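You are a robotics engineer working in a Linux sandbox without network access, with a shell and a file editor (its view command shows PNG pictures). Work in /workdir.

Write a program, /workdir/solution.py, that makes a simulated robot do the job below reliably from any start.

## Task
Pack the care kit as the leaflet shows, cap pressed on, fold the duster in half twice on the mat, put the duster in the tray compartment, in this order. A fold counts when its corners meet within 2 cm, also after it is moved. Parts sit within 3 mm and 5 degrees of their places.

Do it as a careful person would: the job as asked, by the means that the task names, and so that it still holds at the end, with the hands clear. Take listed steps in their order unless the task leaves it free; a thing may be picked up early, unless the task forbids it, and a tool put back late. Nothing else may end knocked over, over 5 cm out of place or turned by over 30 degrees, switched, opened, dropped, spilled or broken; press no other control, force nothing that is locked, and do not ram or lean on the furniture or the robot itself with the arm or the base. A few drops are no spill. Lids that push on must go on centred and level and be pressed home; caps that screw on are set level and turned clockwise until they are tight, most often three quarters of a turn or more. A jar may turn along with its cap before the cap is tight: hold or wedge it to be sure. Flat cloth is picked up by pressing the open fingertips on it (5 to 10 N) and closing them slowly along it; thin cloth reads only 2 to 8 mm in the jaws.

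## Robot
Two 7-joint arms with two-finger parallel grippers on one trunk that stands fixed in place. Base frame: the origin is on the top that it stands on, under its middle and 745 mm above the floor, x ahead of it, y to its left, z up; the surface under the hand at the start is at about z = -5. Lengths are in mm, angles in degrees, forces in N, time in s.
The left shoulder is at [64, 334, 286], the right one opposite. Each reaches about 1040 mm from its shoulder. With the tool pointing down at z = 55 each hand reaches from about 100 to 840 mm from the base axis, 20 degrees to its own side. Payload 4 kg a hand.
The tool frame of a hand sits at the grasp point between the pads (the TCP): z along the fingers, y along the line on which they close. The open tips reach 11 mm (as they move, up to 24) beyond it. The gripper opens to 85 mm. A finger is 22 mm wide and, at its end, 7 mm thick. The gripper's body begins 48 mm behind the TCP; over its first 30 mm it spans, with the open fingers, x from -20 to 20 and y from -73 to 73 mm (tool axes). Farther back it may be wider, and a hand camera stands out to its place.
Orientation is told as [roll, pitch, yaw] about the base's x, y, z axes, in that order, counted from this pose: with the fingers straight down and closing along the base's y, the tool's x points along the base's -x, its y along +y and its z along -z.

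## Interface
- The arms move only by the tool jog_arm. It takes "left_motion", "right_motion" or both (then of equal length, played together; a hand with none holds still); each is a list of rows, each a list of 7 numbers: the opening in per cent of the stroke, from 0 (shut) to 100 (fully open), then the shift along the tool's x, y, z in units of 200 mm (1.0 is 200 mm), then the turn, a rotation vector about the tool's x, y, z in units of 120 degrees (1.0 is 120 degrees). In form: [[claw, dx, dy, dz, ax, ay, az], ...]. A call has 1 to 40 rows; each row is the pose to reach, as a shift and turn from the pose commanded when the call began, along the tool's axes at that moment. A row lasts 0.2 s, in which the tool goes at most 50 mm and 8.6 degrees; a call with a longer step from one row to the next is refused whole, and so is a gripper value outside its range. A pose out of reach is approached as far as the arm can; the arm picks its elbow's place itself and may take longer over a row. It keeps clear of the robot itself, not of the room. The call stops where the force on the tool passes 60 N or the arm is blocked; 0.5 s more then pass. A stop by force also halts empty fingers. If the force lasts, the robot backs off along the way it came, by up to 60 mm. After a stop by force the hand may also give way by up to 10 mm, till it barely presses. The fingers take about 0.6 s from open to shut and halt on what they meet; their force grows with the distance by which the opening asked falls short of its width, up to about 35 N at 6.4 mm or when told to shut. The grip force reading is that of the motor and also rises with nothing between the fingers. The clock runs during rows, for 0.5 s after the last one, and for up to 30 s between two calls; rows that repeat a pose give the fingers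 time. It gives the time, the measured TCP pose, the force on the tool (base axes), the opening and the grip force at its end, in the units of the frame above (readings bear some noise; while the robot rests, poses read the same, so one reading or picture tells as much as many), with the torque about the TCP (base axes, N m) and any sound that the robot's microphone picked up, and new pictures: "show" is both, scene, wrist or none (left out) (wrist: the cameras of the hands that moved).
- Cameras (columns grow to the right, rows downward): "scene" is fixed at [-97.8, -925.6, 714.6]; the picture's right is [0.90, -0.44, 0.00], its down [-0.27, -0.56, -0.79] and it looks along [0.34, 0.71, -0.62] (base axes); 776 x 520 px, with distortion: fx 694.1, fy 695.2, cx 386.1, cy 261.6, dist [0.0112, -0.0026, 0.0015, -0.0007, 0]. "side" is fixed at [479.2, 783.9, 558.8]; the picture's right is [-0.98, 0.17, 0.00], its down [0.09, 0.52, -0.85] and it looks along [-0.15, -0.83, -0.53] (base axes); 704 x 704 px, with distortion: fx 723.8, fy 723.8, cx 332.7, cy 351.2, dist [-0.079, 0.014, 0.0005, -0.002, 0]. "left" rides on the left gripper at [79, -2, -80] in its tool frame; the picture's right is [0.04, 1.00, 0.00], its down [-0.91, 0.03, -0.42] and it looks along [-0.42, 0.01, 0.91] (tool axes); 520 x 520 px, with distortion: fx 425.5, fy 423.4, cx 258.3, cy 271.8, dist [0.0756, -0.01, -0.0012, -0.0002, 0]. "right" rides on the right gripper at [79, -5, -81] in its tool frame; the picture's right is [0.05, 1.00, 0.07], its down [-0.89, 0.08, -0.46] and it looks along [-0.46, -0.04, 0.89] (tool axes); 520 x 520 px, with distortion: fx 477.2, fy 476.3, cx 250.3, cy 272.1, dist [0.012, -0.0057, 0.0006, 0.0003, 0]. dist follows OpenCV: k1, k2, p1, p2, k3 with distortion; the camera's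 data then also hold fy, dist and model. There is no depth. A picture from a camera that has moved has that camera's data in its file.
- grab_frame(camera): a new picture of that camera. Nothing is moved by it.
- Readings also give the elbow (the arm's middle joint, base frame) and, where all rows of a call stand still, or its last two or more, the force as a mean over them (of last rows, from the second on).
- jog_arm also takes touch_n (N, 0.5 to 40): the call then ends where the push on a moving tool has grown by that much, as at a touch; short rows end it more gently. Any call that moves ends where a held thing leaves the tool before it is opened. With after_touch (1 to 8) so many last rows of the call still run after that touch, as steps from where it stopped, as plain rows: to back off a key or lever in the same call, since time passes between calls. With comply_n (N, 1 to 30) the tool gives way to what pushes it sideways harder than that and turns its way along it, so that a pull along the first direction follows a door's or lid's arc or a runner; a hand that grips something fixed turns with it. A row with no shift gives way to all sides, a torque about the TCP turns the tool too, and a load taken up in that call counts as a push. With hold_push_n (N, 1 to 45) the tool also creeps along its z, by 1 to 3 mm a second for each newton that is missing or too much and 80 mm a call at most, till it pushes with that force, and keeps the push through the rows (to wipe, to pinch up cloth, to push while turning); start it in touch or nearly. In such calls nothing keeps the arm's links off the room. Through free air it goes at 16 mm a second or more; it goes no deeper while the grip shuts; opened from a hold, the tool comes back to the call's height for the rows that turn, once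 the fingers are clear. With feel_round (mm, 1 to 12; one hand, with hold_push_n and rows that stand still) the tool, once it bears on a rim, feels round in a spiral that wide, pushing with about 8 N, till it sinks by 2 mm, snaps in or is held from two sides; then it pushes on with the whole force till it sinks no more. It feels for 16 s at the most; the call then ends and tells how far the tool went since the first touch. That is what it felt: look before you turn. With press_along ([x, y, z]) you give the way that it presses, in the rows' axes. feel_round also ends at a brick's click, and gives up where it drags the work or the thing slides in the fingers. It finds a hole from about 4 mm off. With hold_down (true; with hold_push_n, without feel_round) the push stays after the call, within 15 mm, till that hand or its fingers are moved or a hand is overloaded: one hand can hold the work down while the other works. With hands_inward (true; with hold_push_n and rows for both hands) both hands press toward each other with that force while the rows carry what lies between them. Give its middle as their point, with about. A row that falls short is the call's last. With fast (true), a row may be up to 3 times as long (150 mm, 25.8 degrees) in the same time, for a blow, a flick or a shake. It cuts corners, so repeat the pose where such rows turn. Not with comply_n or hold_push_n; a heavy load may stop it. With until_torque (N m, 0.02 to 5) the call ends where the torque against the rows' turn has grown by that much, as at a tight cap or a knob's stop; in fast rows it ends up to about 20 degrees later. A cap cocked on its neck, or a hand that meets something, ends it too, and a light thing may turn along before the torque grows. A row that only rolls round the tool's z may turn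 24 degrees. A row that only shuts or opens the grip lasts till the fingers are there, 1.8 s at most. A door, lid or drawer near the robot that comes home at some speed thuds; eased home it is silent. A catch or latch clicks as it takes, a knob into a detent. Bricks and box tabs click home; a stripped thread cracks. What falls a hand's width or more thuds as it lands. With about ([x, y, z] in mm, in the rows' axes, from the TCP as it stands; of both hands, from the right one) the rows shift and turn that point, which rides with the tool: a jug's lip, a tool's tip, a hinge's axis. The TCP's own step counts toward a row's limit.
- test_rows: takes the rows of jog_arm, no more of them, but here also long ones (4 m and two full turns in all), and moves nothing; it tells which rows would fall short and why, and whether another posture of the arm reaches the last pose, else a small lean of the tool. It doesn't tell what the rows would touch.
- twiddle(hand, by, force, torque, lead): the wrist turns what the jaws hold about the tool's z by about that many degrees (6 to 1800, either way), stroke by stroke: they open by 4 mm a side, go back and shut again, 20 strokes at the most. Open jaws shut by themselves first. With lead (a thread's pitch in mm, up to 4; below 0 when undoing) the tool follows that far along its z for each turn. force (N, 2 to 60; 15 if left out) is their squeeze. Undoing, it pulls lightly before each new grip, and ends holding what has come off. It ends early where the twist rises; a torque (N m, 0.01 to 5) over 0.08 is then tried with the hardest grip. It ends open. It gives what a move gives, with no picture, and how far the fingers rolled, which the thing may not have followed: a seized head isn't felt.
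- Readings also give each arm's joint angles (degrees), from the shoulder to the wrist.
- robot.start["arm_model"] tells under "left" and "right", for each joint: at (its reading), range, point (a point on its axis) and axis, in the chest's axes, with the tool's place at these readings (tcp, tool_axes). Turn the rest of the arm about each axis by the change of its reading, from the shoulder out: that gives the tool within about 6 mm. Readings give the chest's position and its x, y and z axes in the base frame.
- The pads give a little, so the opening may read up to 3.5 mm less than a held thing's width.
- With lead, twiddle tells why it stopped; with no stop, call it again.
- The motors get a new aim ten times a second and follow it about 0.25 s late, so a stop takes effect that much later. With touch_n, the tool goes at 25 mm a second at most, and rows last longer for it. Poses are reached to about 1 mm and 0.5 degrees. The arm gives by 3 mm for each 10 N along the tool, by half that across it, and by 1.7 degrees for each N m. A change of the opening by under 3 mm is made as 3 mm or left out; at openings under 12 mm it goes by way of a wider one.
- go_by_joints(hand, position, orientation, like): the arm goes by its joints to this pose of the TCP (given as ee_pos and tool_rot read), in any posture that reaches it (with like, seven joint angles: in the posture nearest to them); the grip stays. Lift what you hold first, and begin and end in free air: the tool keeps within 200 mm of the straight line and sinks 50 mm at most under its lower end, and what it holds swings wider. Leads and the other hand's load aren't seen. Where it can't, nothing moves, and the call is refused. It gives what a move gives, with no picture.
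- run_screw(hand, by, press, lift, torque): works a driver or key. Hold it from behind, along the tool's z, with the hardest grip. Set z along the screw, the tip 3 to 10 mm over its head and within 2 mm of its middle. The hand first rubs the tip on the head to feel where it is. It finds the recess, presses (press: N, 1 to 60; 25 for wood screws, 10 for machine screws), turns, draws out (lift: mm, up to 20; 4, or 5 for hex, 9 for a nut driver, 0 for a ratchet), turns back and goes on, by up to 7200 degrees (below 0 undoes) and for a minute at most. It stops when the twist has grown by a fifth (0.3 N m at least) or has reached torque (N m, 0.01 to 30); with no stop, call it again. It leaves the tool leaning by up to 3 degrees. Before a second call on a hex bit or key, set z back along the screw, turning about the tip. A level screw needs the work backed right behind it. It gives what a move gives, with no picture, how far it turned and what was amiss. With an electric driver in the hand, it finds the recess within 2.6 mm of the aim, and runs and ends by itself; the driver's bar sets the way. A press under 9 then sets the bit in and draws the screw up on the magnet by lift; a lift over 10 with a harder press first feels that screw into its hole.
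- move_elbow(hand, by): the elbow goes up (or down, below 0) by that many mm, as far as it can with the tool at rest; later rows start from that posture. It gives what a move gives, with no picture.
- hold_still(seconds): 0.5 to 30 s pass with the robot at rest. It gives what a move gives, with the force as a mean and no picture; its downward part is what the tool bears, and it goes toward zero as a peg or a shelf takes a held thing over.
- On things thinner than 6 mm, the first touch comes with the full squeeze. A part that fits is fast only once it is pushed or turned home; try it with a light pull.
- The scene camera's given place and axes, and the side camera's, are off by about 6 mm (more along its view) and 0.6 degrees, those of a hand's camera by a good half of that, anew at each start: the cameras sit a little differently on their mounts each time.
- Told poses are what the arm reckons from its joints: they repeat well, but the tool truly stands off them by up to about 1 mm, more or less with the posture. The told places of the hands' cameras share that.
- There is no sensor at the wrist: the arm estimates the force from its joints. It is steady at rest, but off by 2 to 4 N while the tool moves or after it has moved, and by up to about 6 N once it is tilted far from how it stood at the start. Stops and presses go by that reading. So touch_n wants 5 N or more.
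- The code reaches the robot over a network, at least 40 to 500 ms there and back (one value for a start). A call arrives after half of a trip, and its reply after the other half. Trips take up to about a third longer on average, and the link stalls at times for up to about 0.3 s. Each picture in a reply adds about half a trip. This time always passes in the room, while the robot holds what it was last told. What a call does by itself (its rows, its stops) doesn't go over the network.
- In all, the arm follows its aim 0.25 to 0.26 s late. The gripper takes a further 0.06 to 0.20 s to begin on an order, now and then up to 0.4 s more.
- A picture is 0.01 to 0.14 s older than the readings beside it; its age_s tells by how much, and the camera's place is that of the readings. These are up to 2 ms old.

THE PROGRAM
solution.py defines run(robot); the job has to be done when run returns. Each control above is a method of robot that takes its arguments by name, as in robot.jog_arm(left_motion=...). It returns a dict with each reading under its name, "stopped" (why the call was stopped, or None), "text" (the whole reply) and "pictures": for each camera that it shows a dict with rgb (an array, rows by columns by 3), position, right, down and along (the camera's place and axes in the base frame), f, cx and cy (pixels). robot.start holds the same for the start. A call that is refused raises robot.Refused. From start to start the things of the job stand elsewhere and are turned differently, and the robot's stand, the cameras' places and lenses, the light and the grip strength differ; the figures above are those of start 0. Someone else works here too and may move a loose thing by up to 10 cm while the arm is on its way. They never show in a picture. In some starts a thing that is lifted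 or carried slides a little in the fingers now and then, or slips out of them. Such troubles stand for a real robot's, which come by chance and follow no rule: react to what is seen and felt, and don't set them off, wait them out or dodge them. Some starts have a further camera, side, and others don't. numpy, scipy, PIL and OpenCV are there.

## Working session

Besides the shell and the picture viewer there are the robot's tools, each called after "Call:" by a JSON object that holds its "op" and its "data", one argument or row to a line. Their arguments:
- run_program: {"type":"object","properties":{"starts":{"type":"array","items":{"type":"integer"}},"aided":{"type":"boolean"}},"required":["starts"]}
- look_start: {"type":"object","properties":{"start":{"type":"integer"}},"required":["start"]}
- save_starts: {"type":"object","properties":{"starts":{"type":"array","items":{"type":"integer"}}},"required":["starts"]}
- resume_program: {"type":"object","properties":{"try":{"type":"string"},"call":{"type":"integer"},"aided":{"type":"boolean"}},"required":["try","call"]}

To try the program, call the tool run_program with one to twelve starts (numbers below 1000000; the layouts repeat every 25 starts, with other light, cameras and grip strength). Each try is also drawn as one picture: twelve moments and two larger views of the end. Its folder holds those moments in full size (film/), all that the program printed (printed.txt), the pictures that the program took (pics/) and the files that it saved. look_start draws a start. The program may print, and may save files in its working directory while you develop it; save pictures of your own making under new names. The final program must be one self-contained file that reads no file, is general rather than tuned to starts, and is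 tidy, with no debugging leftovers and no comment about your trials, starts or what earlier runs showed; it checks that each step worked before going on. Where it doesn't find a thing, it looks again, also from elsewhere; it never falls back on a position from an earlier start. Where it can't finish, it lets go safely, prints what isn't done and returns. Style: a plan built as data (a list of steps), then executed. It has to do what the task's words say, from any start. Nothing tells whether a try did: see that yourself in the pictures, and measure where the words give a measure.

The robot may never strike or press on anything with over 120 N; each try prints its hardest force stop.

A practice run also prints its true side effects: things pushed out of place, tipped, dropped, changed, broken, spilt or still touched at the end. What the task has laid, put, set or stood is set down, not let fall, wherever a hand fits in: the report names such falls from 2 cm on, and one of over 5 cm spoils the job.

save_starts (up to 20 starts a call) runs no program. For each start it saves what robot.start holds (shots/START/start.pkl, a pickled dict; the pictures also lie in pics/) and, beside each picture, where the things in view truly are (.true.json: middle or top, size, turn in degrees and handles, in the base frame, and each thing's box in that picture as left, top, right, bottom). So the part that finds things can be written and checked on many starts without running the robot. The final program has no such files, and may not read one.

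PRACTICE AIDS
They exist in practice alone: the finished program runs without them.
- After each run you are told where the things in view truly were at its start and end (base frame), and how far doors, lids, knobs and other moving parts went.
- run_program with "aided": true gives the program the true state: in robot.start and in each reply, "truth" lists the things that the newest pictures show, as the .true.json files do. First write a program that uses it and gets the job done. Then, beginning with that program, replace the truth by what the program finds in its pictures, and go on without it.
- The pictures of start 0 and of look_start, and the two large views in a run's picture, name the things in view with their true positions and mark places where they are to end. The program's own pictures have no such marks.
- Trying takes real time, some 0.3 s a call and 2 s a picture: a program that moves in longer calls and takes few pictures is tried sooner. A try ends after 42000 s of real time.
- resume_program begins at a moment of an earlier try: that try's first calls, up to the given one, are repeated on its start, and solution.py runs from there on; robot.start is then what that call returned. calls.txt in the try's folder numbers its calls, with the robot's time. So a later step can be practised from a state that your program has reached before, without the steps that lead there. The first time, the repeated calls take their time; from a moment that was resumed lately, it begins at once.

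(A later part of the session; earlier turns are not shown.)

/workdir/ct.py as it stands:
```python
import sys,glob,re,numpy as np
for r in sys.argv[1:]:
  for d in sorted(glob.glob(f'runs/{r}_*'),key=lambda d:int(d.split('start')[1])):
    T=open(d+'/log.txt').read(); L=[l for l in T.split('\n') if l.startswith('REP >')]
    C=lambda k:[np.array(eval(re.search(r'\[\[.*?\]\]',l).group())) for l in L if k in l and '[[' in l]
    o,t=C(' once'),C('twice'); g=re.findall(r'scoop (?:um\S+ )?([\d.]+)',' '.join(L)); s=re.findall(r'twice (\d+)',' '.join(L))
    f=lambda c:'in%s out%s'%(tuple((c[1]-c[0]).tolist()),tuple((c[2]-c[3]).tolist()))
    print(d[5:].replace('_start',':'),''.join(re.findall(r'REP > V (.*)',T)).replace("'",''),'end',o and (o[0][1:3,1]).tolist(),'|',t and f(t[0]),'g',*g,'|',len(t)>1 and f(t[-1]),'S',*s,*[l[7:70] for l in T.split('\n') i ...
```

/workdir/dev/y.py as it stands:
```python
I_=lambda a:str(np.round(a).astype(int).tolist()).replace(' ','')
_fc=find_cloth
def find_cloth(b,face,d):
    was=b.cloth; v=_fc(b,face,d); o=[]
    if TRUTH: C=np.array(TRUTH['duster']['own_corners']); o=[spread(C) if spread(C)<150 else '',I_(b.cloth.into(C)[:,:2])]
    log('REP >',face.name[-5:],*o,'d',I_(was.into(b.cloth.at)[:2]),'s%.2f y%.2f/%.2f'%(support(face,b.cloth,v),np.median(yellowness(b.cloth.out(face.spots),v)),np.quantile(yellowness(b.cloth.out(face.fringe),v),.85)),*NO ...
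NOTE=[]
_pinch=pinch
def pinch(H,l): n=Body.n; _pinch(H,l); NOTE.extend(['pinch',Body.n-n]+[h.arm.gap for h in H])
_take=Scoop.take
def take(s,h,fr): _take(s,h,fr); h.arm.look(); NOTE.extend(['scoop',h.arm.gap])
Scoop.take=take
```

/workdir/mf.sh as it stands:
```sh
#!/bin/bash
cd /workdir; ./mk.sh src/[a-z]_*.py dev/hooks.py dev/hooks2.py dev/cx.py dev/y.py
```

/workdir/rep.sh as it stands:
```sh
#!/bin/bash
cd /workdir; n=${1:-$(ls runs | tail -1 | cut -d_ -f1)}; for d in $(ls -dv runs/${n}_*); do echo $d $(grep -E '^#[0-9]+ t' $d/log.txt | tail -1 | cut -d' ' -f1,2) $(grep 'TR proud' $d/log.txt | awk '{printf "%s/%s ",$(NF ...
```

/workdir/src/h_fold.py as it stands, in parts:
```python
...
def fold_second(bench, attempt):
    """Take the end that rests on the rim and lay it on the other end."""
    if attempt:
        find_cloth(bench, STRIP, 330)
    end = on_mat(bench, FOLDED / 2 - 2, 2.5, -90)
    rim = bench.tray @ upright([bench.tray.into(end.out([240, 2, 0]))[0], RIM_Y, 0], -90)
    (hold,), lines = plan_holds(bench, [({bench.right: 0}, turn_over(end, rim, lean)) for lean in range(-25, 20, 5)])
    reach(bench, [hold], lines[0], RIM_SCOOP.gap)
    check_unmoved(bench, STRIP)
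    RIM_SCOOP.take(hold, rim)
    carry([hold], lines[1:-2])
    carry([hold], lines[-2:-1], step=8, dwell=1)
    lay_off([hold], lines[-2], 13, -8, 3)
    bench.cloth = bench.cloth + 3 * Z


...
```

View /workdir/v/m.png

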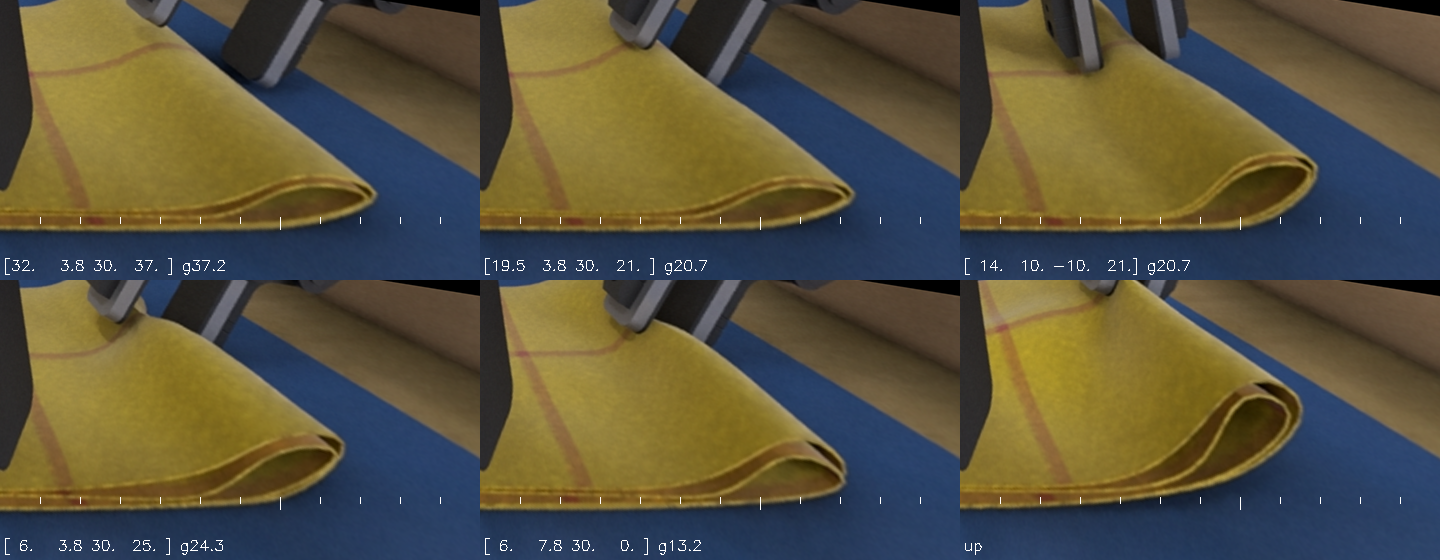

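```bash
cd /workdir && cp old/src_063/* src/ && sed -i 's/end = on_mat(bench, FOLDED \/ 2 - 2, 2.5, -90)/end = on_mat(bench, FOLDED \/ 2 - 3, 4, -90)/' src/h_fold.py && grep -n "end = on_mat" src/h_fold.py && ./mf.sh
```

```text
106:    end = on_mat(bench, FOLDED / 2 - 3, 4, -90)
```

Call:
{"op": "run_program", "data": {
  "starts": [28,29,30,31,32,33,36,37,40,41,42,44],
  "aided": true
}}

```text
start 28: the program ran to its end; ended at 864 s after 467 calls; force stops 0; side effects: none; picture: runs/065_start28/film.png
truly, at the start (base frame, mm): small wax tin middle [232.0, -447.0, 11.0], turned 121.0 degrees; cork block middle [536.0, -396.0, 14.0], turned 16.0 degrees; oil bottle middle [305.0, -275.0, 39.0], turned -171.0 degrees; wax brush middle [423.0, -360.0, 46.0], turned -83.0 degrees; beech wax stick middle [274.0, -377.0, 31.0], turned -83.0 degrees; walnut wax stick middle [373.0, -365.0, 31.0], turned -83.0 degrees; white wax stick middle [323.0, -371.0, 31.0], turned -83.0 degrees; bottle cap middle [156.0, -240.0, 6.0], turned 165.0 degrees; duster middle [333.0, 204.0, 1.0], its own corners [[160.0, 289.0, 1.0], [243.0, 32.0, 1.0], [507.0, 117.0, 1.0], [424.0, 375.0, 1.0]], 99% lying open; mat top [333.0, 184.0, 0.0], turned -83.0 degrees; tray compartment top [448.0, -114.0, 3.0], turned -80.0 degrees; leaflet middle [649.0, 14.0, 130.0], turned -83.0 degrees; wooden tray middle [379.0, -126.0, 12.0], turned -80.0 degrees
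truly, at the end (base frame, mm): small wax tin middle [304.0, -78.0, 27.0], turned -129.0 degrees; cork block middle [325.0, -139.0, 26.0], turned 99.0 degrees; oil bottle middle [332.0, -201.0, 45.0], turned -126.0 degrees; wax brush middle [239.0, -81.0, 48.0], turned -20.0 degrees; beech wax stick middle [247.0, -126.0, 33.0], turned -20.0 degrees; walnut wax stick middle [255.0, -171.0, 33.0], turned -30.0 degrees; white wax stick middle [262.0, -216.0, 33.0], turned -40.0 degrees; bottle cap middle [332.0, -201.0, 84.0], turned 156.0 degrees; duster middle [446.0, -112.0, 6.0], its own corners [[373.0, -57.0, 5.0], [371.0, -55.0, 6.0], [372.0, -59.0, 7.0], [374.0, -62.0, 4.0]], 27% lying open; mat top [333.0, 184.0, 0.0], turned -83.0 degrees; tray compartment top [448.0, -114.0, 3.0], turned -80.0 degrees

start 29: the program ran to its end; ended at 868 s after 464 calls; force stops 0; side effects: none; picture: runs/065_start29/film.png
truly, at the start (base frame, mm): small wax tin middle [421.0, -529.0, 5.0], turned 125.0 degrees; cork block middle [170.0, -346.0, 8.0], turned 2.0 degrees; oil bottle middle [520.0, -362.0, 33.0], turned 131.0 degrees; wax brush middle [351.0, -398.0, 40.0], turned -86.0 degrees; beech wax stick middle [401.0, -395.0, 25.0], turned -86.0 degrees; walnut wax stick middle [301.0, -402.0, 25.0], turned -86.0 degrees; white wax stick middle [251.0, -405.0, 25.0], turned -86.0 degrees; bottle cap middle [361.0, -294.0, -1.0], turned -158.0 degrees; duster middle [326.0, 177.0, -5.0], its own corners [[166.0, 286.0, -6.0], [212.0, 20.0, -6.0], [486.0, 67.0, -6.0], [439.0, 334.0, -6.0]], 99% lying open; mat top [338.0, 152.0, -6.0], turned -86.0 degrees; tray compartment top [425.0, -162.0, -3.0], turned -86.0 degrees; leaflet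 middle [636.0, -44.0, 123.0], turned -88.0 degrees; wooden tray middle [355.0, -167.0, 6.0], turned -86.0 degrees
truly, at the end (base frame, mm): small wax tin middle [285.0, -112.0, 21.0], turned -165.0 degrees; cork block middle [299.0, -174.0, 20.0], turned 94.0 degrees; oil bottle middle [300.0, -237.0, 39.0], turned -175.0 degrees; wax brush middle [221.0, -107.0, 42.0], turned -25.0 degrees; beech wax stick middle [224.0, -154.0, 27.0], turned -36.0 degrees; walnut wax stick middle [227.0, -199.0, 27.0], turned -26.0 degrees; white wax stick middle [230.0, -245.0, 27.0], turned -36.0 degrees; bottle cap middle [300.0, -237.0, 77.0], turned 131.0 degrees; duster middle [420.0, -167.0, -1.0], its own corners [[351.0, -105.0, -2.0], [350.0, -105.0, -1.0], [350.0, -109.0, 0.0], [351.0, -108.0, -3.0]], 26% lying open; mat top [338.0, 152.0, -6.0], turned -86.0 degrees; tray compartment top [425.0, -162.0, -3.0], turned -86.0 degrees

start 30: the program ran to its end; ended at 1053 s after 584 calls; force stops 0; side effects: none; picture: runs/065_start30/film.png
truly, at the start (base frame, mm): small wax tin middle [502.0, -208.0, 12.0], turned 178.0 degrees; cork block middle [349.0, -372.0, 15.0], turned -129.0 degrees; oil bottle middle [574.0, -225.0, 40.0], turned 164.0 degrees; wax brush middle [331.0, -317.0, 47.0], turned -84.0 degrees; beech wax stick middle [381.0, -312.0, 32.0], turned -84.0 degrees; walnut wax stick middle [282.0, -322.0, 32.0], turned -84.0 degrees; white wax stick middle [431.0, -306.0, 32.0], turned -84.0 degrees; bottle cap middle [258.0, -371.0, 6.0], turned 93.0 degrees; duster middle [331.0, 259.0, 2.0], its own corners [[161.0, 352.0, 1.0], [233.0, 91.0, 1.0], [501.0, 165.0, 1.0], [429.0, 427.0, 1.0]], 99% lying open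; mat top [346.0, 238.0, 1.0], turned -84.0 degrees; tray compartment top [446.0, -64.0, 4.0], turned -81.0 degrees; leaflet middle [660.0, 66.0, 131.0], turned -84.0 degrees; wooden tray middle [377.0, -75.0, 13.0], turned -81.0 degrees
truly, at the end (base frame, mm): small wax tin middle [303.0, -26.0, 28.0], turned -81.0 degrees; cork block middle [323.0, -86.0, 27.0], turned 99.0 degrees; oil bottle middle [329.0, -149.0, 46.0], turned -148.0 degrees; wax brush middle [238.0, -27.0, 49.0], turned -30.0 degrees; beech wax stick middle [245.0, -72.0, 34.0], turned -22.0 degrees; walnut wax stick middle [253.0, -117.0, 34.0], turned -42.0 degrees; white wax stick middle [260.0, -163.0, 34.0], turned -35.0 degrees; bottle cap middle [329.0, -149.0, 85.0], turned -148.0 degrees; duster middle [446.0, -66.0, 6.0], its own corners [[372.0, -6.0, 6.0], [376.0, -5.0, 6.0], [374.0, -16.0, 7.0], [372.0, -9.0, 4.0]], 28% lying open; mat top [346.0, 238.0, 1.0], turned -84.0 degrees; tray compartment top [447.0, -64.0, 4.0], turned -81.0 degrees

start 31: the program ran to its end; ended at 2368 s after 1162 calls; force stops 0; side effects: none; picture: runs/065_start31/film.png
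truly, at the start (base frame, mm): small wax tin middle [123.0, -623.0, 7.0], turned -41.0 degrees; cork block middle [447.0, -633.0, 10.0], turned -60.0 degrees; oil bottle middle [256.0, -679.0, 35.0], turned -60.0 degrees; wax brush middle [383.0, -582.0, 42.0], turned -92.0 degrees; beech wax stick middle [233.0, -578.0, 27.0], turned -92.0 degrees; walnut wax stick middle [333.0, -581.0, 27.0], turned -92.0 degrees; white wax stick middle [283.0, -579.0, 27.0], turned -92.0 degrees; bottle cap middle [562.0, -585.0, 2.0], turned 167.0 degrees; duster middle [356.0, -42.0, -2.0], its own corners [[204.0, 78.0, -3.0], [231.0, -191.0, -3.0], [507.0, -164.0, -3.0], [481.0, 106.0, -3.0]], 99% lying open; mat top [375.0, -32.0, -4.0], turned -92.0 degrees; tray compartment top [432.0, -381.0, -1.0], turned -93.0 degrees; leaflet middle [662.0, -246.0, 126.0], turned -92.0 degrees
truly, at the end (base frame, mm): small wax tin middle [300.0, -314.0, 23.0], turned 44.0 degrees; cork block middle [306.0, -378.0, 22.0], turned -93.0 degrees; oil bottle middle [267.0, -676.0, 9.0], turned -149.0 degrees; wax brush middle [383.0, -582.0, 42.0], turned -92.0 degrees; beech wax stick middle [233.0, -578.0, 27.0], turned -92.0 degrees; walnut wax stick middle [333.0, -581.0, 27.0], turned -92.0 degrees; white wax stick middle [283.0, -579.0, 27.0], turned -92.0 degrees; bottle cap middle [562.0, -585.0, 2.0], turned 167.0 degrees; duster middle [356.0, -42.0, -2.0], its own corners [[204.0, 78.0, -3.0], [231.0, -191.0, -3.0], [507.0, -164.0, -3.0], [481.0, 106.0, -3.0]], 99% lying open; mat top [375.0, -32.0, -4.0], turned -92.0 degrees; tray compartment top [432.0, -382.0, -1.0], turned -93.0 degrees; wooden tray middle [362.0, -378.0, 8.0], turned -93.0 degrees

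start 32: the program ran to its end; ended at 896 s after 450 calls; force stops 0; side effects: none; picture: runs/065_start32/film.png
truly, at the start (base frame, mm): small wax tin middle [237.0, -485.0, 5.0], turned 178.0 degrees; cork block middle [141.0, -407.0, 8.0], turned 171.0 degrees; oil bottle middle [282.0, -328.0, 33.0], turned 82.0 degrees; wax brush middle [314.0, -399.0, 40.0], turned -84.0 degrees; beech wax stick middle [265.0, -404.0, 25.0], turned -84.0 degrees; walnut wax stick middle [414.0, -389.0, 25.0], turned -84.0 degrees; white wax stick middle [364.0, -394.0, 25.0], turned -84.0 degrees; bottle cap middle [397.0, -294.0, 0.0], turned 71.0 degrees; duster middle [328.0, 136.0, -5.0], its own corners [[173.0, 252.0, -5.0], [208.0, -16.0, -5.0], [483.0, 19.0, -5.0], [448.0, 288.0, -5.0]], 100% lying open; mat top [332.0, 156.0, -6.0], turned -84.0 degrees; tray compartment top [429.0, -149.0, -3.0], turned -85.0 degrees; wooden tray middle [359.0, -155.0, 6.0], turned -85.0 degrees; leaflet middle [645.0, -18.0, 124.0], turned -84.0 degrees
truly, at the end (base frame, mm): small wax tin middle [289.0, -101.0, 21.0], turned -98.0 degrees; cork block middle [304.0, -162.0, 20.0], turned -85.0 degrees; oil bottle middle [305.0, -226.0, 39.0], turned 156.0 degrees; wax brush middle [224.0, -97.0, 42.0], turned -15.0 degrees; beech wax stick middle [228.0, -142.0, 27.0], turned -26.0 degrees; walnut wax stick middle [232.0, -188.0, 27.0], turned -25.0 degrees; white wax stick middle [235.0, -234.0, 27.0], turned -45.0 degrees; bottle cap middle [305.0, -226.0, 78.0], turned 37.0 degrees; duster middle [426.0, -153.0, 0.0], its own corners [[355.0, -91.0, -1.0], [359.0, -90.0, 0.0], [357.0, -101.0, 0.0], [355.0, -93.0, -2.0]], 27% lying open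; mat top [332.0, 156.0, -6.0], turned -84.0 degrees; tray compartment top [429.0, -149.0, -3.0], turned -85.0 degrees

start 33: the program ran to its end; ended at 992 s after 539 calls; force stops 0; side effects: none; picture: runs/065_start33/film.png
truly, at the start (base frame, mm): small wax tin middle [415.0, -442.0, 8.0], turned 125.0 degrees; cork block middle [124.0, -414.0, 11.0], turned -153.0 degrees; oil bottle middle [373.0, -249.0, 36.0], turned -129.0 degrees; wax brush middle [315.0, -349.0, 43.0], turned -86.0 degrees; beech wax stick middle [365.0, -346.0, 28.0], turned -86.0 degrees; walnut wax stick middle [265.0, -352.0, 28.0], turned -86.0 degrees; white wax stick middle [414.0, -342.0, 28.0], turned -86.0 degrees; bottle cap middle [658.0, -276.0, 3.0], turned -31.0 degrees; duster middle [357.0, 227.0, -2.0], its own corners [[186.0, 318.0, -2.0], [261.0, 58.0, -2.0], [528.0, 135.0, -2.0], [453.0, 395.0, -2.0]], 99% lying open; mat top [352.0, 205.0, -3.0], turned -86.0 degrees; tray compartment top [445.0, -99.0, 0.0], turned -85.0 degrees; leaflet middle [659.0, 20.0, 127.0], turned -86.0 degrees; wooden tray middle [375.0, -105.0, 9.0], turned -85.0 degrees
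truly, at the end (base frame, mm): small wax tin middle [306.0, -49.0, 24.0], turned -170.0 degrees; cork block middle [320.0, -112.0, 23.0], turned -86.0 degrees; oil bottle middle [321.0, -175.0, 42.0], turned -85.0 degrees; wax brush middle [241.0, -45.0, 45.0], turned -25.0 degrees; beech wax stick middle [245.0, -91.0, 30.0], turned -25.0 degrees; walnut wax stick middle [248.0, -137.0, 30.0], turned -35.0 degrees; white wax stick middle [252.0, -182.0, 30.0], turned -42.0 degrees; bottle cap middle [321.0, -175.0, 81.0], turned -7.0 degrees; duster middle [445.0, -100.0, 3.0], its own corners [[377.0, -35.0, 2.0], [378.0, -34.0, 3.0], [374.0, -47.0, 3.0], [377.0, -39.0, 1.0]], 27% lying open; mat top [352.0, 205.0, -3.0], turned -86.0 degrees; tray compartment top [446.0, -99.0, 0.0], turned -86.0 degrees

start 36: the program ran to its end; ended at 1130 s after 569 calls; force stops 0; side effects: none; picture: runs/065_start36/film.png
truly, at the start (base frame, mm): small wax tin middle [157.0, -412.0, 13.0], turned -25.0 degrees; cork block middle [260.0, -516.0, 16.0], turned -180.0 degrees; oil bottle middle [401.0, -535.0, 41.0], turned -59.0 degrees; wax brush middle [425.0, -431.0, 48.0], turned -86.0 degrees; beech wax stick middle [375.0, -435.0, 33.0], turned -86.0 degrees; walnut wax stick middle [276.0, -442.0, 33.0], turned -86.0 degrees; white wax stick middle [325.0, -439.0, 33.0], turned -86.0 degrees; bottle cap middle [596.0, -407.0, 7.0], turned 150.0 degrees; duster middle [351.0, 134.0, 3.0], its own corners [[195.0, 248.0, 2.0], [233.0, -20.0, 2.0], [508.0, 19.0, 2.0], [470.0, 287.0, 2.0]], 99% lying open; mat top [358.0, 116.0, 2.0], turned -86.0 degrees; tray compartment top [445.0, -186.0, 5.0], turned -86.0 degrees; wooden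 tray middle [375.0, -191.0, 14.0], turned -86.0 degrees; leaflet middle [666.0, -66.0, 131.0], turned -86.0 degrees
truly, at the end (base frame, mm): small wax tin middle [305.0, -136.0, 29.0], turned 46.0 degrees; cork block middle [319.0, -198.0, 28.0], turned -86.0 degrees; oil bottle middle [320.0, -260.0, 47.0], turned 39.0 degrees; wax brush middle [240.0, -131.0, 50.0], turned -15.0 degrees; beech wax stick middle [244.0, -176.0, 35.0], turned -39.0 degrees; walnut wax stick middle [247.0, -223.0, 35.0], turned -13.0 degrees; white wax stick middle [250.0, -268.0, 35.0], turned -43.0 degrees; bottle cap middle [320.0, -260.0, 85.0], turned 54.0 degrees; duster middle [443.0, -187.0, 7.0], its own corners [[373.0, -122.0, 6.0], [378.0, -121.0, 7.0], [374.0, -134.0, 8.0], [373.0, -125.0, 5.0]], 27% lying open; mat top [358.0, 116.0, 2.0], turned -86.0 degrees; tray compartment top [445.0, -186.0, 5.0], turned -86.0 degrees

start 37: the program ran to its end; ended at 865 s after 467 calls; force stops 0; side effects: none; picture: runs/065_start37/film.png
truly, at the start (base frame, mm): small wax tin middle [677.0, -493.0, 12.0], turned -166.0 degrees; cork block middle [427.0, -532.0, 15.0], turned -44.0 degrees; oil bottle middle [730.0, -245.0, 40.0], turned -137.0 degrees; wax brush middle [602.0, -433.0, 47.0], turned -43.0 degrees; beech wax stick middle [670.0, -360.0, 32.0], turned -43.0 degrees; walnut wax stick middle [636.0, -397.0, 32.0], turned -43.0 degrees; white wax stick middle [568.0, -470.0, 32.0], turned -43.0 degrees; bottle cap middle [778.0, -207.0, 7.0], turned -150.0 degrees; duster middle [266.0, -37.0, 2.0], its own corners [[75.0, -70.0, 2.0], [293.0, -229.0, 2.0], [458.0, -6.0, 2.0], [239.0, 155.0, 2.0]], 99% lying open; mat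 top [248.0, -6.0, 1.0], turned -43.0 degrees; tray compartment top [532.0, -178.0, 4.0], turned -41.0 degrees; leaflet middle [598.0, 72.0, 131.0], turned -43.0 degrees; wooden tray middle [485.0, -230.0, 13.0], turned -41.0 degrees
truly, at the end (base frame, mm): small wax tin middle [397.0, -240.0, 28.0], turned -138.0 degrees; cork block middle [451.0, -274.0, 27.0], turned -41.0 degrees; oil bottle middle [496.0, -319.0, 46.0], turned -159.0 degrees; wax brush middle [348.0, -281.0, 49.0], turned -22.0 degrees; beech wax stick middle [383.0, -312.0, 34.0], turned -41.0 degrees; walnut wax stick middle [417.0, -343.0, 34.0], turned -52.0 degrees; white wax stick middle [451.0, -374.0, 34.0], turned -52.0 degrees; bottle cap middle [496.0, -319.0, 85.0], turned -161.0 degrees; duster middle [552.0, -201.0, 9.0], its own corners [[459.0, -214.0, 6.0], [460.0, -210.0, 6.0], [467.0, -217.0, 7.0], [462.0, -215.0, 5.0]], 25% lying open; mat top [248.0, -6.0, 1.0], turned -43.0 degrees; tray compartment top [532.0, -178.0, 4.0], turned -42.0 degrees; wooden tray middle [486.0, -230.0, 13.0], turned -42.0 degrees; leaflet middle [598.0, 72.0, 131.0], turned -43.0 degrees

start 40: the program ran to its end; ended at 2727 s after 1339 calls; force stops 0; side effects: ck cap on the floor; picture: runs/065_start40/film.png
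truly, at the start (base frame, mm): small wax tin middle [273.0, -333.0, 6.0], turned -3.0 degrees; cork block middle [442.0, -377.0, 9.0], turned 138.0 degrees; oil bottle middle [611.0, -395.0, 34.0], turned 23.0 degrees; wax brush middle [394.0, -405.0, 41.0], turned -87.0 degrees; beech wax stick middle [244.0, -413.0, 26.0], turned -87.0 degrees; walnut wax stick middle [344.0, -408.0, 26.0], turned -87.0 degrees; white wax stick middle [294.0, -411.0, 26.0], turned -87.0 degrees; bottle cap middle [86.0, -409.0, 0.0], turned -18.0 degrees; duster middle [336.0, 127.0, -4.0], its own corners [[183.0, 245.0, -5.0], [212.0, -23.0, -5.0], [488.0, 6.0, -5.0], [460.0, 276.0, -5.0]], 100% lying open; mat top [337.0, 143.0, -5.0], turned -87.0 degrees; tray compartment top [426.0, -170.0, -2.0], turned -87.0 degrees; wooden tray middle [356.0, -174.0, 7.0], turned -87.0 degrees; leaflet middle [641.0, -42.0, 124.0], turned -87.0 degrees
truly, at the end (base frame, mm): small wax tin middle [287.0, -117.0, 22.0], turned 72.0 degrees; cork block middle [300.0, -179.0, 21.0], turned -87.0 degrees; oil bottle middle [300.0, -242.0, 40.0], turned 86.0 degrees; wax brush middle [394.0, -405.0, 41.0], turned -87.0 degrees; beech wax stick middle [244.0, -413.0, 26.0], turned -87.0 degrees; walnut wax stick middle [344.0, -408.0, 26.0], turned -87.0 degrees; white wax stick middle [294.0, -411.0, 26.0], turned -87.0 degrees; bottle cap middle [298.0, -1084.0, -737.0], turned 73.0 degrees; duster middle [336.0, 127.0, -4.0], its own corners [[183.0, 245.0, -5.0], [212.0, -23.0, -5.0], [488.0, 6.0, -5.0], [460.0, 276.0, -5.0]], 100% lying open; mat top [337.0, 143.0, -5.0], turned -87.0 degrees; tray compartment top [426.0, -170.0, -2.0], turned -87.0 degrees

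start 41: the program ran to its end; ended at 797 s after 451 calls; force stops 0; side effects: none; picture: runs/065_start41/film.png
truly, at the start (base frame, mm): small wax tin middle [210.0, -667.0, 11.0], turned 131.0 degrees; cork block middle [379.0, -515.0, 14.0], turned 151.0 degrees; oil bottle middle [508.0, -544.0, 39.0], turned -63.0 degrees; wax brush middle [237.0, -578.0, 46.0], turned -91.0 degrees; beech wax stick middle [337.0, -580.0, 31.0], turned -91.0 degrees; walnut wax stick middle [387.0, -580.0, 31.0], turned -91.0 degrees; white wax stick middle [287.0, -579.0, 31.0], turned -91.0 degrees; bottle cap middle [109.0, -485.0, 5.0], turned 130.0 degrees; duster middle [362.0, -45.0, 1.0], its own corners [[204.0, 66.0, 0.0], [246.0, -201.0, 0.0], [520.0, -158.0, 0.0], [478.0, 110.0, 0.0]], 99% lying open; mat top [368.0, -30.0, 0.0], turned -91.0 degrees; tray compartment top [430.0, -341.0, 3.0], turned -91.0 degrees; leaflet middle [652.0, -207.0, 129.0], turned -92.0 degrees; wooden tray middle [360.0, -340.0, 12.0], turned -91.0 degrees
truly, at the end (base frame, mm): small wax tin middle [295.0, -279.0, 27.0], turned -150.0 degrees; cork block middle [304.0, -341.0, 26.0], turned 89.0 degrees; oil bottle middle [300.0, -405.0, 45.0], turned -94.0 degrees; wax brush middle [232.0, -269.0, 48.0], turned 5.0 degrees; beech wax stick middle [230.0, -315.0, 33.0], turned -51.0 degrees; walnut wax stick middle [230.0, -361.0, 33.0], turned -62.0 degrees; white wax stick middle [230.0, -407.0, 33.0], turned -81.0 degrees; bottle cap middle [300.0, -405.0, 83.0], turned 178.0 degrees; duster middle [428.0, -344.0, 6.0], its own corners [[368.0, -268.0, 4.0], [371.0, -278.0, 5.0], [369.0, -280.0, 6.0], [368.0, -271.0, 3.0]], 27% lying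 open; mat top [368.0, -30.0, 0.0], turned -91.0 degrees; tray compartment top [430.0, -341.0, 3.0], turned -91.0 degrees

start 42: the program ran to its end; ended at 891 s after 474 calls; force stops 0; side effects: none; picture: runs/065_start42/film.png
truly, at the start (base frame, mm): small wax tin middle [362.0, -279.0, 13.0], turned -70.0 degrees; cork block middle [126.0, -159.0, 16.0], turned 98.0 degrees; oil bottle middle [475.0, -290.0, 41.0], turned -133.0 degrees; wax brush middle [374.0, -348.0, 48.0], turned -86.0 degrees; beech wax stick middle [274.0, -355.0, 33.0], turned -86.0 degrees; walnut wax stick middle [423.0, -345.0, 33.0], turned -86.0 degrees; white wax stick middle [324.0, -352.0, 33.0], turned -86.0 degrees; bottle cap middle [318.0, -412.0, 7.0], turned 109.0 degrees; duster middle [370.0, 222.0, 3.0], its own corners [[208.0, 327.0, 2.0], [260.0, 62.0, 2.0], [533.0, 115.0, 2.0], [480.0, 381.0, 2.0]], 99% lying open; mat top [361.0, 202.0, 2.0], turned -86.0 degrees; tray compartment top [451.0, -114.0, 5.0], turned -82.0 degrees; leaflet middle [662.0, 32.0, 131.0], turned -87.0 degrees; wooden tray middle [381.0, -124.0, 14.0], turned -82.0 degrees
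truly, at the end (base frame, mm): small wax tin middle [307.0, -75.0, 29.0], turned -78.0 degrees; cork block middle [326.0, -135.0, 28.0], turned 98.0 degrees; oil bottle middle [332.0, -198.0, 47.0], turned -86.0 degrees; wax brush middle [242.0, -75.0, 50.0], turned -21.0 degrees; beech wax stick middle [249.0, -120.0, 35.0], turned -31.0 degrees; walnut wax stick middle [256.0, -165.0, 35.0], turned -31.0 degrees; white wax stick middle [263.0, -211.0, 35.0], turned -52.0 degrees; bottle cap middle [332.0, -198.0, 85.0], turned -164.0 degrees; duster middle [451.0, -113.0, 8.0], its own corners [[379.0, -57.0, 6.0], [379.0, -53.0, 7.0], [379.0, -56.0, 8.0], [378.0, -60.0, 5.0]], 27% lying open; mat top [361.0, 202.0, 2.0], turned -86.0 degrees; tray compartment top [450.0, -114.0, 5.0], turned -82.0 degrees

start 44: the program ran to its end; ended at 866 s after 482 calls; force stops 0; side effects: none; picture: runs/065_start44/film.png
truly, at the start (base frame, mm): small wax tin middle [415.0, -424.0, 5.0], turned 115.0 degrees; cork block middle [595.0, -327.0, 8.0], turned -140.0 degrees; oil bottle middle [173.0, -186.0, 33.0], turned -149.0 degrees; wax brush middle [275.0, -368.0, 40.0], turned -87.0 degrees; beech wax stick middle [425.0, -359.0, 25.0], turned -87.0 degrees; walnut wax stick middle [325.0, -365.0, 25.0], turned -87.0 degrees; white wax stick middle [375.0, -362.0, 25.0], turned -87.0 degrees; bottle cap middle [131.0, -292.0, 0.0], turned 50.0 degrees; duster middle [356.0, 206.0, -4.0], its own corners [[195.0, 313.0, -5.0], [244.0, 47.0, -5.0], [517.0, 96.0, -5.0], [469.0, 363.0, -5.0]], 99% lying open; mat top [366.0, 188.0, -6.0], turned -87.0 degrees; tray compartment top [460.0, -106.0, -3.0], turned -86.0 degrees; wooden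 tray middle [390.0, -112.0, 6.0], turned -86.0 degrees; leaflet middle [669.0, -17.0, 124.0], turned -87.0 degrees
truly, at the end (base frame, mm): small wax tin middle [320.0, -56.0, 21.0], turned -143.0 degrees; cork block middle [334.0, -119.0, 20.0], turned -86.0 degrees; oil bottle middle [336.0, -182.0, 39.0], turned -145.0 degrees; wax brush middle [255.0, -53.0, 42.0], turned -24.0 degrees; beech wax stick middle [258.0, -99.0, 27.0], turned -25.0 degrees; walnut wax stick middle [262.0, -144.0, 27.0], turned -36.0 degrees; white wax stick middle [266.0, -191.0, 27.0], turned -45.0 degrees; bottle cap middle [336.0, -182.0, 78.0], turned 71.0 degrees; duster middle [458.0, -105.0, 0.0], its own corners [[391.0, -41.0, -2.0], [394.0, -34.0, 0.0], [388.0, -53.0, 0.0], [391.0, -45.0, -2.0]], 27% lying open; mat top [366.0, 188.0, -6.0], turned -87.0 degrees; tray compartment top [460.0, -106.0, -3.0], turned -86.0 degrees
```

```bash
cd /workdir && ./rep.sh 065 | grep -v '^>'; python3 ct.py 065 | sed 's/, /,/g'
```

```text
runs/065_start28 #467 t863.9 0.7/0.0 0.1/0.0 0.3/0.0 1.8/1.0 0.4/0.0 0.2/0.0 0.2/0.0 0.4/0.0 0.7/0.0
runs/065_start29 #464 t868.1 0.7/0.0 0.1/0.0 0.4/0.0 0.4/0.0 0.6/0.0 0.7/0.0 0.6/0.0 1.2/0.0
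runs/065_start30 #584 t1052.7 0.5/0.0 -0.1/0.0 0.4/0.0 1.7/1.0 0.4/0.0 0.4/0.0 0.1/0.0 0.5/0.0 0.8/0.0
!! pack the beech wax stick: the right arm was stopped: stopped in row 9 (right hand): the held thing left the tool; the commanded pose is now the measured one
runs/065_start31 #1162 t2367.8 0.4/0.0 -0.2/0.0
!! pack the oil bottle: the oil bottle is not in its seat
!! pack the oil bottle: the oil bottle could not be taken to its seat
!! pack the oil bottle: the oil bottle could not be taken to its seat
!! pack the oil bottle: the oil bottle could not be taken to its seat
!! pack the oil bottle: the oil bottle could not be taken to its seat
!! pack the oil bottle: the oil bottle could not be taken to its seat
!! Not done: pack the oil bottle; pack the bottle cap; pack the white wax stick; pack the walnut wax stick; pack the beech wax stick; pack the wax brush; fold the dus
runs/065_start32 #450 t896.1 0.9/0.0 -0.0/0.0 0.6/0.0 0.7/0.0 0.5/0.0 0.7/0.0 0.7/0.0 1.3/0.0
runs/065_start33 #539 t991.9 0.5/0.0 -0.0/0.0 0.4/0.0 0.3/0.0 0.0/0.0 0.1/0.0 0.2/0.0 0.9/0.0
!! pack the cork block: the fingers met something above the cork block
runs/065_start36 #569 t1130.0 0.6/0.0 0.0/0.0 0.6/0.0 1.8/1.0 0.6/0.0 0.2/0.0 0.5/0.0 0.7/0.0 0.7/0.0
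!! pack the oil bottle: the right arm was stopped: stopped in row 17 (right hand): the held thing left the tool; the commanded pose is now the measured one
!! pack the bottle cap: the right arm was stopped: stopped in row 6 (right hand): the held thing left the tool; the commanded pose is now the measured one
runs/065_start37 #467 t865.3 0.5/0.0 -0.1/0.0 -0.3/0.0 0.4/0.0 0.2/0.0 -0.0/0.0 0.3/0.0 0.7/0.0
!! check the duster in the compartment: the duster is not within the compartment
!! check the duster in the compartment: the duster is not within the compartment
!! Not done: check the duster in the compartment; take the hands clear
runs/065_start40 #1339 t2726.5 0.4/0.0 -0.3/0.0 0.1/0.0
!! pack the bottle cap: the right arm was stopped: stopped in row 14 (right hand): the held thing left the tool; the commanded pose is now the measured one
!! pack the bottle cap: the bottle cap was not found
!! pack the bottle cap: the bottle cap was not found
!! pack the bottle cap: the bottle cap was not found
!! pack the bottle cap: the bottle cap was not found
!! pack the bottle cap: the bottle cap was not found
!! Not done: pack the bottle cap; pack the white wax stick; pack the walnut wax stick; pack the beech wax stick; pack the wax brush; fold the duster in half; check th
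runs/065_start41 #451 t796.9 0.3/0.0 -0.2/0.0 0.0/0.0 0.3/0.0 0.2/0.0 0.0/0.0 0.0/0.0 0.5/0.0
runs/065_start42 #474 t891.1 0.7/0.0 -0.0/0.0 0.3/0.0 1.7/1.0 0.7/0.0 0.6/0.0 0.2/0.0 0.7/0.0 0.9/0.0
runs/065_start44 #482 t866.0 0.7/0.0 -0.0/0.0 0.4/0.0 1.6/2.0 0.5/0.0 0.3/0.0 0.4/0.0 0.7/0.0 1.1/0.0
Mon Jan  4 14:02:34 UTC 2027
065:28  end [-269,-271] | in(1,10) out(4,14) g 2.0 5.2 | in(-2,3) out(-1,4) S 14 8
065:29  end [-269,-270] | in(1,2) out(1,2) g 2.4 6.4 | in(-1,0) out(-1,0) S 4 5
065:30  end [-269,-269] | in(3,3) out(2,1) g 2.2 11.8 | in(4,1) out(2,-7) S 5 11 pack the beech wax stick: the right arm was stopped: stopped in
065:31  end [] | [] g | False S pack the oil bottle: the oil bottle is not in its seat
065:32  end [-269,-270] | in(2,1) out(1,1) g 2.0 11.6 | in(4,1) out(2,-8) S 2 11
065:33  end [-270,-270] | in(0,4) out(1,3) g 2.5 12.0 | in(1,1) out(-3,-8) S 5 14 pack the cork block: the fingers met something above the cork b
065:36  end [-270,-271] | in(4,1) out(1,1) g 2.1 12.0 | in(5,1) out(0,-9) S 4 14 pack the oil bottle: the right arm was stopped: stopped in row 
065:37  end [-269,-269] | in(3,3) out(1,1) g 2.3 3.6 | in(3,1) out(1,-5) S 4 10 10 check the duster in the compartment: the duster is not within t
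065:40  end [] | [] g | False S pack the bottle cap: the right arm was stopped: stopped in row 
065:41  end [-269,-270] | in(3,2) out(0,1) g 2.4 13.6 | in(4,-9) out(2,-9) S 4 12
065:42  end [-269,-269] | in(1,5) out(2,4) g 2.3 5.2 | in(0,4) out(2,4) S 6 7
065:44  end [-269,-269] | in(2,14) out(8,13) g 2.3 11.5 | in(3,7) out(-3,-8) S 16 20
```

```bash
cd /workdir && cat src/f_pack.py
```

```text
# ---------------------------------------------------------------------------------------------
# Packing
# ---------------------------------------------------------------------------------------------

PICK_MARGIN, DROP_MARGIN = 14, 8
PECKS = sorted(product(np.arange(-4, 5) * 1.2, np.arange(-2, 3) * 1.1), key=lambda aside: np.hypot(*np.multiply(aside, (1, 2))))


@dataclass(frozen=True)
class Transfer:
    """A way to move a part: its poses before and after, and the tool's pose in the part's frame."""
    cost: float
    source: Pose
    target: Pose
    grip: Pose


def width_in(part, grip):
    """How wide a part is between the fingers."""
    return 2 * part.shape.half[int(abs(grip.axes[1, 1]) > 0.5)]


def fingertips(tool, gap):
    return tool.out([(x, y, tip_reach(gap)) for x in (-PAD_HALF_WIDTH, PAD_HALF_WIDTH) for y in (-gap / 2, gap / 2)])


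def grip_on(bench, part, pose, yaw, pitch):
    """The tool's pose in a part's frame that holds it by its upper end, with the tips off the ground."""
    axes = hand_axes(yaw, pitch)
    width = width_in(part, Pose(Z, axes))
    beyond_middle = part.middle[2] - part.overlap + 10 * abs(cos(pitch)) + PAD_HALF_WIDTH * abs(sin(pitch))
    pads = part.middle + np.sign(90 - abs(pitch)) * beyond_middle * Z
    tool = pose @ Pose(pads - axes[:, 2] * (tip_reach(width) - 10), axes)
    short = bench.floor_at(pose.out(pads)) + 1.5 - fingertips(tool, width)[:, 2].min()
    return pose.inverse() @ (tool + max(short, 0) * Z)


def site_cost(arm, tool, gap, blocks, rise):
    """How awkward it is to bring the tool straight down to a pose; infinite if it can't be done."""
    lean = np.degrees(np.arctan2(tool.axes[2, 0], -tool.axes[2, 2]))
    if abs(tool.axes[2, 1]) > 0.2 or not -48 < lean < 62:
        return np.inf
    poses = [tool + height * Z for height in np.linspace(0, rise, 3)]
    slack = min(map(arm.slack, poses))
    if slack < 1:
        return np.inf
    lowest = fingertips(tool, gap)[:, 2].min()
    room = arm.clearance(poses, [block for block in blocks if block.top > lowest - 0.5], gap, np.empty((0, 3)))
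    if room < 1:
        return np.inf
    twist, bend, roll = abs(arm.joints_for(tool)[4:])
    return (2 * max(0, 8 - slack) + 0.3 * max(0, 14 - room) ** 2 + 0.3 * abs(lean)
            + 0.15 * twist + max(0, 15 - bend) + 0.05 * roll)


def turns_of(part, pose):
    """The poses in which a part looks the same, turned about its own axis."""
    if part.shape.rough:
        return [pose, pose @ upright(np.zeros(3), 180)]
    return [pose @ upright(np.zeros(3), bearing(pose.axes[2]) + yaw) for yaw in range(0, 360, 10)]


def plan_transfer(bench, part, source, target):
    """The handiest way to take a part from one pose to another in one grip, if there is one."""
    arm, best = bench.right, Transfer(np.inf, source, target, None)
    rise = part.overlap + 30
    at_source, at_target = bench.blocks(arm, part), bench.blocks(arm, part, BOTTLE if part is CAP else part)
    sources = [source, part.turned(source, 180 * Y)] if part in EITHER_END_UP else [source]
    for pitch in sorted(range(-180, 180, 5), key=abs):
        for end_up, yaw in product(sources, (0, 90) if part.shape.rough else (0,)):
            if target.axes[2, 2] > 0.9 and (0.6 * abs(pitch) >= best.cost or abs(pitch) > 60):
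                continue
            width = width_in(part, upright(Z, yaw))
            picks = [(pose, grip_on(bench, part, pose, yaw, pitch)) for pose in turns_of(part, end_up)
                     if abs((pose.axes @ hand_axes(yaw))[2, 1]) < 0.2]
            costs = [site_cost(arm, pose @ grip, width + PICK_MARGIN, at_source, rise) for pose, grip in picks]
            if min(costs, default=np.inf) < best.cost:
                pose, grip = picks[np.argmin(costs)]
                for goal in turns_of(part, target):
                    cost = min(costs) + site_cost(arm, goal @ grip + 4 * Z, width + DROP_MARGIN, at_target, rise)
                    if cost < best.cost:
                        best = Transfer(cost, pose, goal, grip)
    return best if best.grip else None


def free_spot(bench, part):
    """A bare place on the table between the parts' places and the right arm's reach."""
    blocks = bench.ground()[1:] + bench.parts(part) + bench.room()
    spots = [bench.tray.out([x, y, -TRAY_HEIGHT]) for x in range(-260, 170, 20) for y in range(-300, 110, 20)]
    return max(spots, key=lambda spot: min(80, *(block.distance(spot + Z) for block in blocks))
               - 0.15 * abs(norm(level(spot - bench.right.shoulder)) - 400) - 0.1 * norm(spot - bench.tray.at))


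def plan_detour(bench, part, source):
    """A way to put a part down on the table so that it is easier to pack from there, if there is one."""
    spot = free_spot(bench, part)
    inward = bearing(bench.right.shoulder - spot)
    rests = (part.rest(spot, spin((inward + yaw) * Z) @ spin(tip * Y) @ spin(90 * Z))
             for tip, yaw in ((0, 0), (0, 90), (90, 0), (90, 180)))
    return next(filter(None, (plan_transfer(bench, part, source, rest) for rest in rests)), None)


def drag_clear(bench, part):
    """Draw a part that can't be gripped a little toward free room, under the shut fingertips."""
    arm, pose = bench.right, bench.places[part]
    skin, blocks = pose.out(part.skin), bench.blocks(arm, part)
    top = level(pose.out(part.middle)) + (skin[:, 2].max() + tip_reach(0)) * Z
    walls = [block for block in blocks if block.top > skin[:, 2].min() + 4]
    ways = sorted(ring(1.0, 0, 24), key=lambda way: -min(wall.distance(skin + 20 * way).min() for wall in walls))
    for way, lead, pitch, turn in product(ways[:9], (-8, -4, 0, 4), (0, -15, 15, -30), (0, 180)):
        tool = Pose(top + lead * way, hand_axes(bearing(way) + turn, pitch))
        tool = tool + -level(tip_reach(0) * tool.axes[:, 2])
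        if site_cost(arm, tool, 0, blocks, 50) < np.inf:
            arm.set_gap(0)
            arm.travel(tool + 50 * Z, bench.blocks(arm))
            arm.settle(tool + 10 * Z)
            arm.move(tool + -6 * Z, step=1, touch_n=5)
            arm.move(arm.aim + 2 * (9 - lead) * way, step=3)
            arm.move(arm.aim + 50 * Z, step=15)
            return


def approach(bench, part, transfer):
    """Bring the open hand over a part and see that it is still there. Gives its pose, if it is."""
    arm, width = bench.right, width_in(part, transfer.grip)
    above = transfer.source @ transfer.grip + (part.overlap + 30) * Z
    arm.set_gap(width + PICK_MARGIN)
    arm.travel(above, bench.blocks(arm))
    arm.move(above)
    pose, score = bench.judge(part, [transfer.source], [arm.look()], reaches=WIDE)[0]
    return pose if score > LIKELY - 0.1 else None


def shut_on(arm, part, width):
    arm.move((arm.aim, width), (arm.aim, width - 6), (arm.aim, 0), rows=2, dwell=2)
    if abs(arm.gap + 1.5 - width) > 4.5:
        raise Trouble(f"the fingers did not shut on the {part.name}")


def grip_seen(part, grip, view, blocks=()):
    """The grip on a held part as a picture shows it: the part may have slid down or swung between the pads."""
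    tool, across = view.tool, grip.axes[:, 1]
    held = tool @ grip.inverse()
    pivot = grip.out((tip_reach(width_in(part, grip)) - 12) * Z)
    best, most = held, 0.3
    for (sway, swing), slide in product(((0.25, 0), (1, 0), (1, -7), (1, 7)), range(-6, 18, 3)):
        give = np.r_[np.where(abs(across) > 0.5, 0.4, sway) + 4 * abs(held.axes[2]), 0.15 + 6 * sway * abs(across)]
        guess = held @ Pose(0 * Z, spin(swing * across)) + -slide * Z
        pose = fit(part.shape, guess, [view], give, blocks, pivot=pivot)
        share = support(part.shape, pose, [view], blocks) - 0.005 * norm(pose.at - held.at) - 0.13 * (sway - 0.25)
        if share > most:
            best, most = pose, share
    return best.inverse() @ tool


def pull_out(arm, part, width):
    """Lift a gripped part. One that sits tight is drawn out slowly, with a new grip after each stroke."""
    start = arm.aim
    for _ in range(6):
        for rise in range(7, 23, 3):
            arm.move(start + rise * Z, step=3 if rise == 7 else 0.3, dwell=1)
            if arm.pose.at[2] > arm.aim.at[2] - 2.5:
                arm.move(start + 45 * Z, step=12)
                arm.check()
                return
        start = start + 3 * Z
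        arm.move(arm.pose, (arm.pose, width + 3), rows=3)
        arm.move(start, step=4)
        shut_on(arm, part, width)
    raise Trouble(f"the {part.name} does not come out")


def pick(bench, part, pose, grip):
    """Take a part from above and lift it. Gives the grip on it."""
    arm, tool, width = bench.right, pose @ grip, width_in(part, grip)
    arm.settle(Pose(level(tool.at) + arm.aim.at[2] * Z, tool.axes))
    if not arm.move(tool, step=5, touch_n=9) and arm.pose.at[2] > tool.at[2] + 3:
        raise Trouble(f"the fingers met something above the {part.name}")
    grip = grip @ upright(tool.into(arm.pose.at) * [1, 0, 1])
    shut_on(arm, part, width)
    pull_out(arm, part, width)
    arm.load = grip.into(part.skin[::3])
    return grip_seen(part, grip, look_at_load(arm, part, grip), bench.ground())


def look_at_load(arm, part, grip):
    if arm.gap < width_in(part, grip) - 6:
        raise Trouble(f"the {part.name} slipped out of the fingers")
    return arm.look()


def hover(bench, part, target, grip):
    """Hold a part over its seat and see again how both lie. Gives the seat's pose and the grip."""
    arm = bench.right
    arm.settle(target @ grip + (part.depth + 22) * Z)
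    view = look_at_load(arm, part, grip)
    grip = grip_seen(part, grip, view)
    screens = bench.parts() + [part.block(view.tool @ grip.inverse())]
    tray = fit(TRAY, bench.tray, [view], (5, 5, 0.3, 0, 0, 0.7), screens, WIDE, level(part.seat.at))
    if support(TRAY, tray, [view], screens) < 0.4:
        bench.tray_moved = True
        raise Trouble("the tray is not where it was")
    target, bench.tray = tray @ bench.tray.inverse() @ target, tray
    return target, grip


def insert(bench, part, target, grip):
    """Lower a held part into its seat; where it lands on the rim, try again a little aside."""
    arm = bench.right
    arm.travel(target @ grip + (part.depth + 30) * Z, bench.blocks(arm))
    for count in (7, 25):
        target, grip = hover(bench, part, target, grip)
        home, clear = target @ grip, part.depth + 7
        lowest = max(-3, bench.tray.at[2] + 1.5 - fingertips(home, arm.gap)[:, 2].min())
        for along, across in PECKS[:count]:
            aside = along * np.cross(home.axes[:, 1], Z) + across * home.axes[:, 1]
            arm.settle(home + aside + clear * Z)
            arm.move(home + aside + lowest * Z, step=1.5, touch_n=6)
            height = arm.pose.at[2] - home.at[2]
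            if height < part.depth - 5.5:
                return
            clear = max(height, part.depth - 1) + 2.5
    arm.move(arm.aim + 15 * Z)
    raise Trouble(f"the {part.name} did not go into its seat")


def release(bench, rise):
    """Open the right hand a little and take it straight up."""
    arm = bench.right
    arm.load = np.empty((0, 3))
    arm.set_gap(arm.gap + DROP_MARGIN, 3)
    arm.move(arm.aim + rise * Z, step=15)


def set_down(bench, part, target, grip):
    """Put a held part down on the table."""
    arm = bench.right
    arm.travel(target @ grip + 30 * Z, bench.blocks(arm))
    arm.move(target @ grip + -4 * Z, step=2.5, touch_n=6)
    release(bench, part.overlap + 30)
    bench.lose(part, target.at)


def press_home(bench, part, most):
    """Press on a part in its seat with the shut fingertips, harder and harder until it snaps or the most."""
    arm, top = bench.right, bench.places[part].out(2 * part.middle)
    blocks = bench.blocks(arm, part)
    tools = [Pose(top + tip_reach(0) * Z, hand_axes(yaw)) for yaw in range(0, 360, 15)]
    tool = min(tools, key=lambda tool: site_cost(arm, tool + -8 * Z, 0, blocks, 40))
    arm.set_gap(0)
    arm.travel(tool + 25 * Z, bench.blocks(arm))
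    arm.settle(tool + 8 * Z)
    arm.move(tool + -(part.depth + 3) * Z, step=2, touch_n=7)
    push(arm, most)
    arm.move(tool + 30 * Z, step=10)


def push(arm, most):
    """Bear down in small steps until something snaps or the force is reached, then ease off."""
    for _ in range(14):
        arm.move(arm.aim + -2 * Z, step=1, dwell=1)
        if "snap" in arm.body.reply["text"] or arm.reading("force")[2] > most:
            break
    arm.move(arm.pose, step=3)


def proud_by(bench, part):
    """How far a part in its seat stands above its place."""
    arm, seat = bench.right, bench.tray @ part.seat
    arm.set_gap(STROKE)
    views = [view for turn in (-50, 50) for view in bench.look_at(arm, seat.out(2 * part.middle), 220, turn, -15, part)]
    bench.tray = fit(TRAY, bench.tray, views, (5, 5, 0.3, 0, 0, 1), bench.parts(part) + [part.block(seat)], WIDE)
    seat = bench.tray @ part.seat
    guesses = [seat + rise * Z for rise in np.arange(0, part.depth, 4)]
    bench.places[part], score = bench.judge(part, guesses, views, (0.6, 0.6, 3, 1, 1, 1))[0]
    if score < LIKELY - 0.1:
        bench.lose(part, seat.at)
        raise Trouble(f"the {part.name} is not in its seat")
    return bench.places[part].at[2] - seat.at[2]


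def in_seat(bench, part):
    off = (bench.tray @ part.seat).inverse() @ bench.places[part]
    if part in EITHER_END_UP and off.axes[2, 2] < 0:
        off = part.turned(off, 180 * Y)
    return norm(off.at[:2]) < 2.5 and off.at[2] < part.depth - 4 and off.axes[2, 2] > cos(5)


def advance(bench, part):
    """Take a part to its seat or, where that can't be done in one grip, bring it into a better pose for it."""
    arm, source = bench.right, bench.places[part]
    direct = plan_transfer(bench, part, source, bench.tray @ part.seat)
    transfer = direct or plan_detour(bench, part, source)
    if not transfer:
        drag_clear(bench, part)
    pose = transfer and approach(bench, part, transfer)
    bench.lose(part, source.at)
    if not pose:
        return
    try:
        grip = pick(bench, part, pose, transfer.grip)
        if direct:
            insert(bench, part, transfer.target, grip)
            if part is CAP:
                push(arm, 20)
            release(bench, part.overlap + 30)
            bench.places[part] = bench.tray @ part.seat
        else:
            set_down(bench, part, transfer.target, grip)
    except Trouble:
        if len(arm.load) and arm.gap > 8:
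            set_down(bench, part, pose, transfer.grip)
        else:
            bench.lose(part, arm.pose.at)
            release(bench, 40)
        raise


def pack(bench, _attempt, part):
    """Take a part to its seat in the tray and see that it is home."""
    if bench.tray_moved:
        bench.find_tray(bench.look_around(OVERVIEW, 600, 0))
    for _ in range(6):
        if part not in bench.places:
            bench.search(part)
        if in_seat(bench, part):
            break
        advance(bench, part)
    else:
        raise Trouble(f"the {part.name} could not be taken to its seat")
    for force in (30, 45, 52):
        if proud_by(bench, part) < (1.5 if part is CAP else 2.2):
            break
        press_home(bench, part, force)
    else:
        if proud_by(bench, part) > 3:
            raise Trouble(f"the {part.name} does not go home")
    bench.packed.append(part)
```

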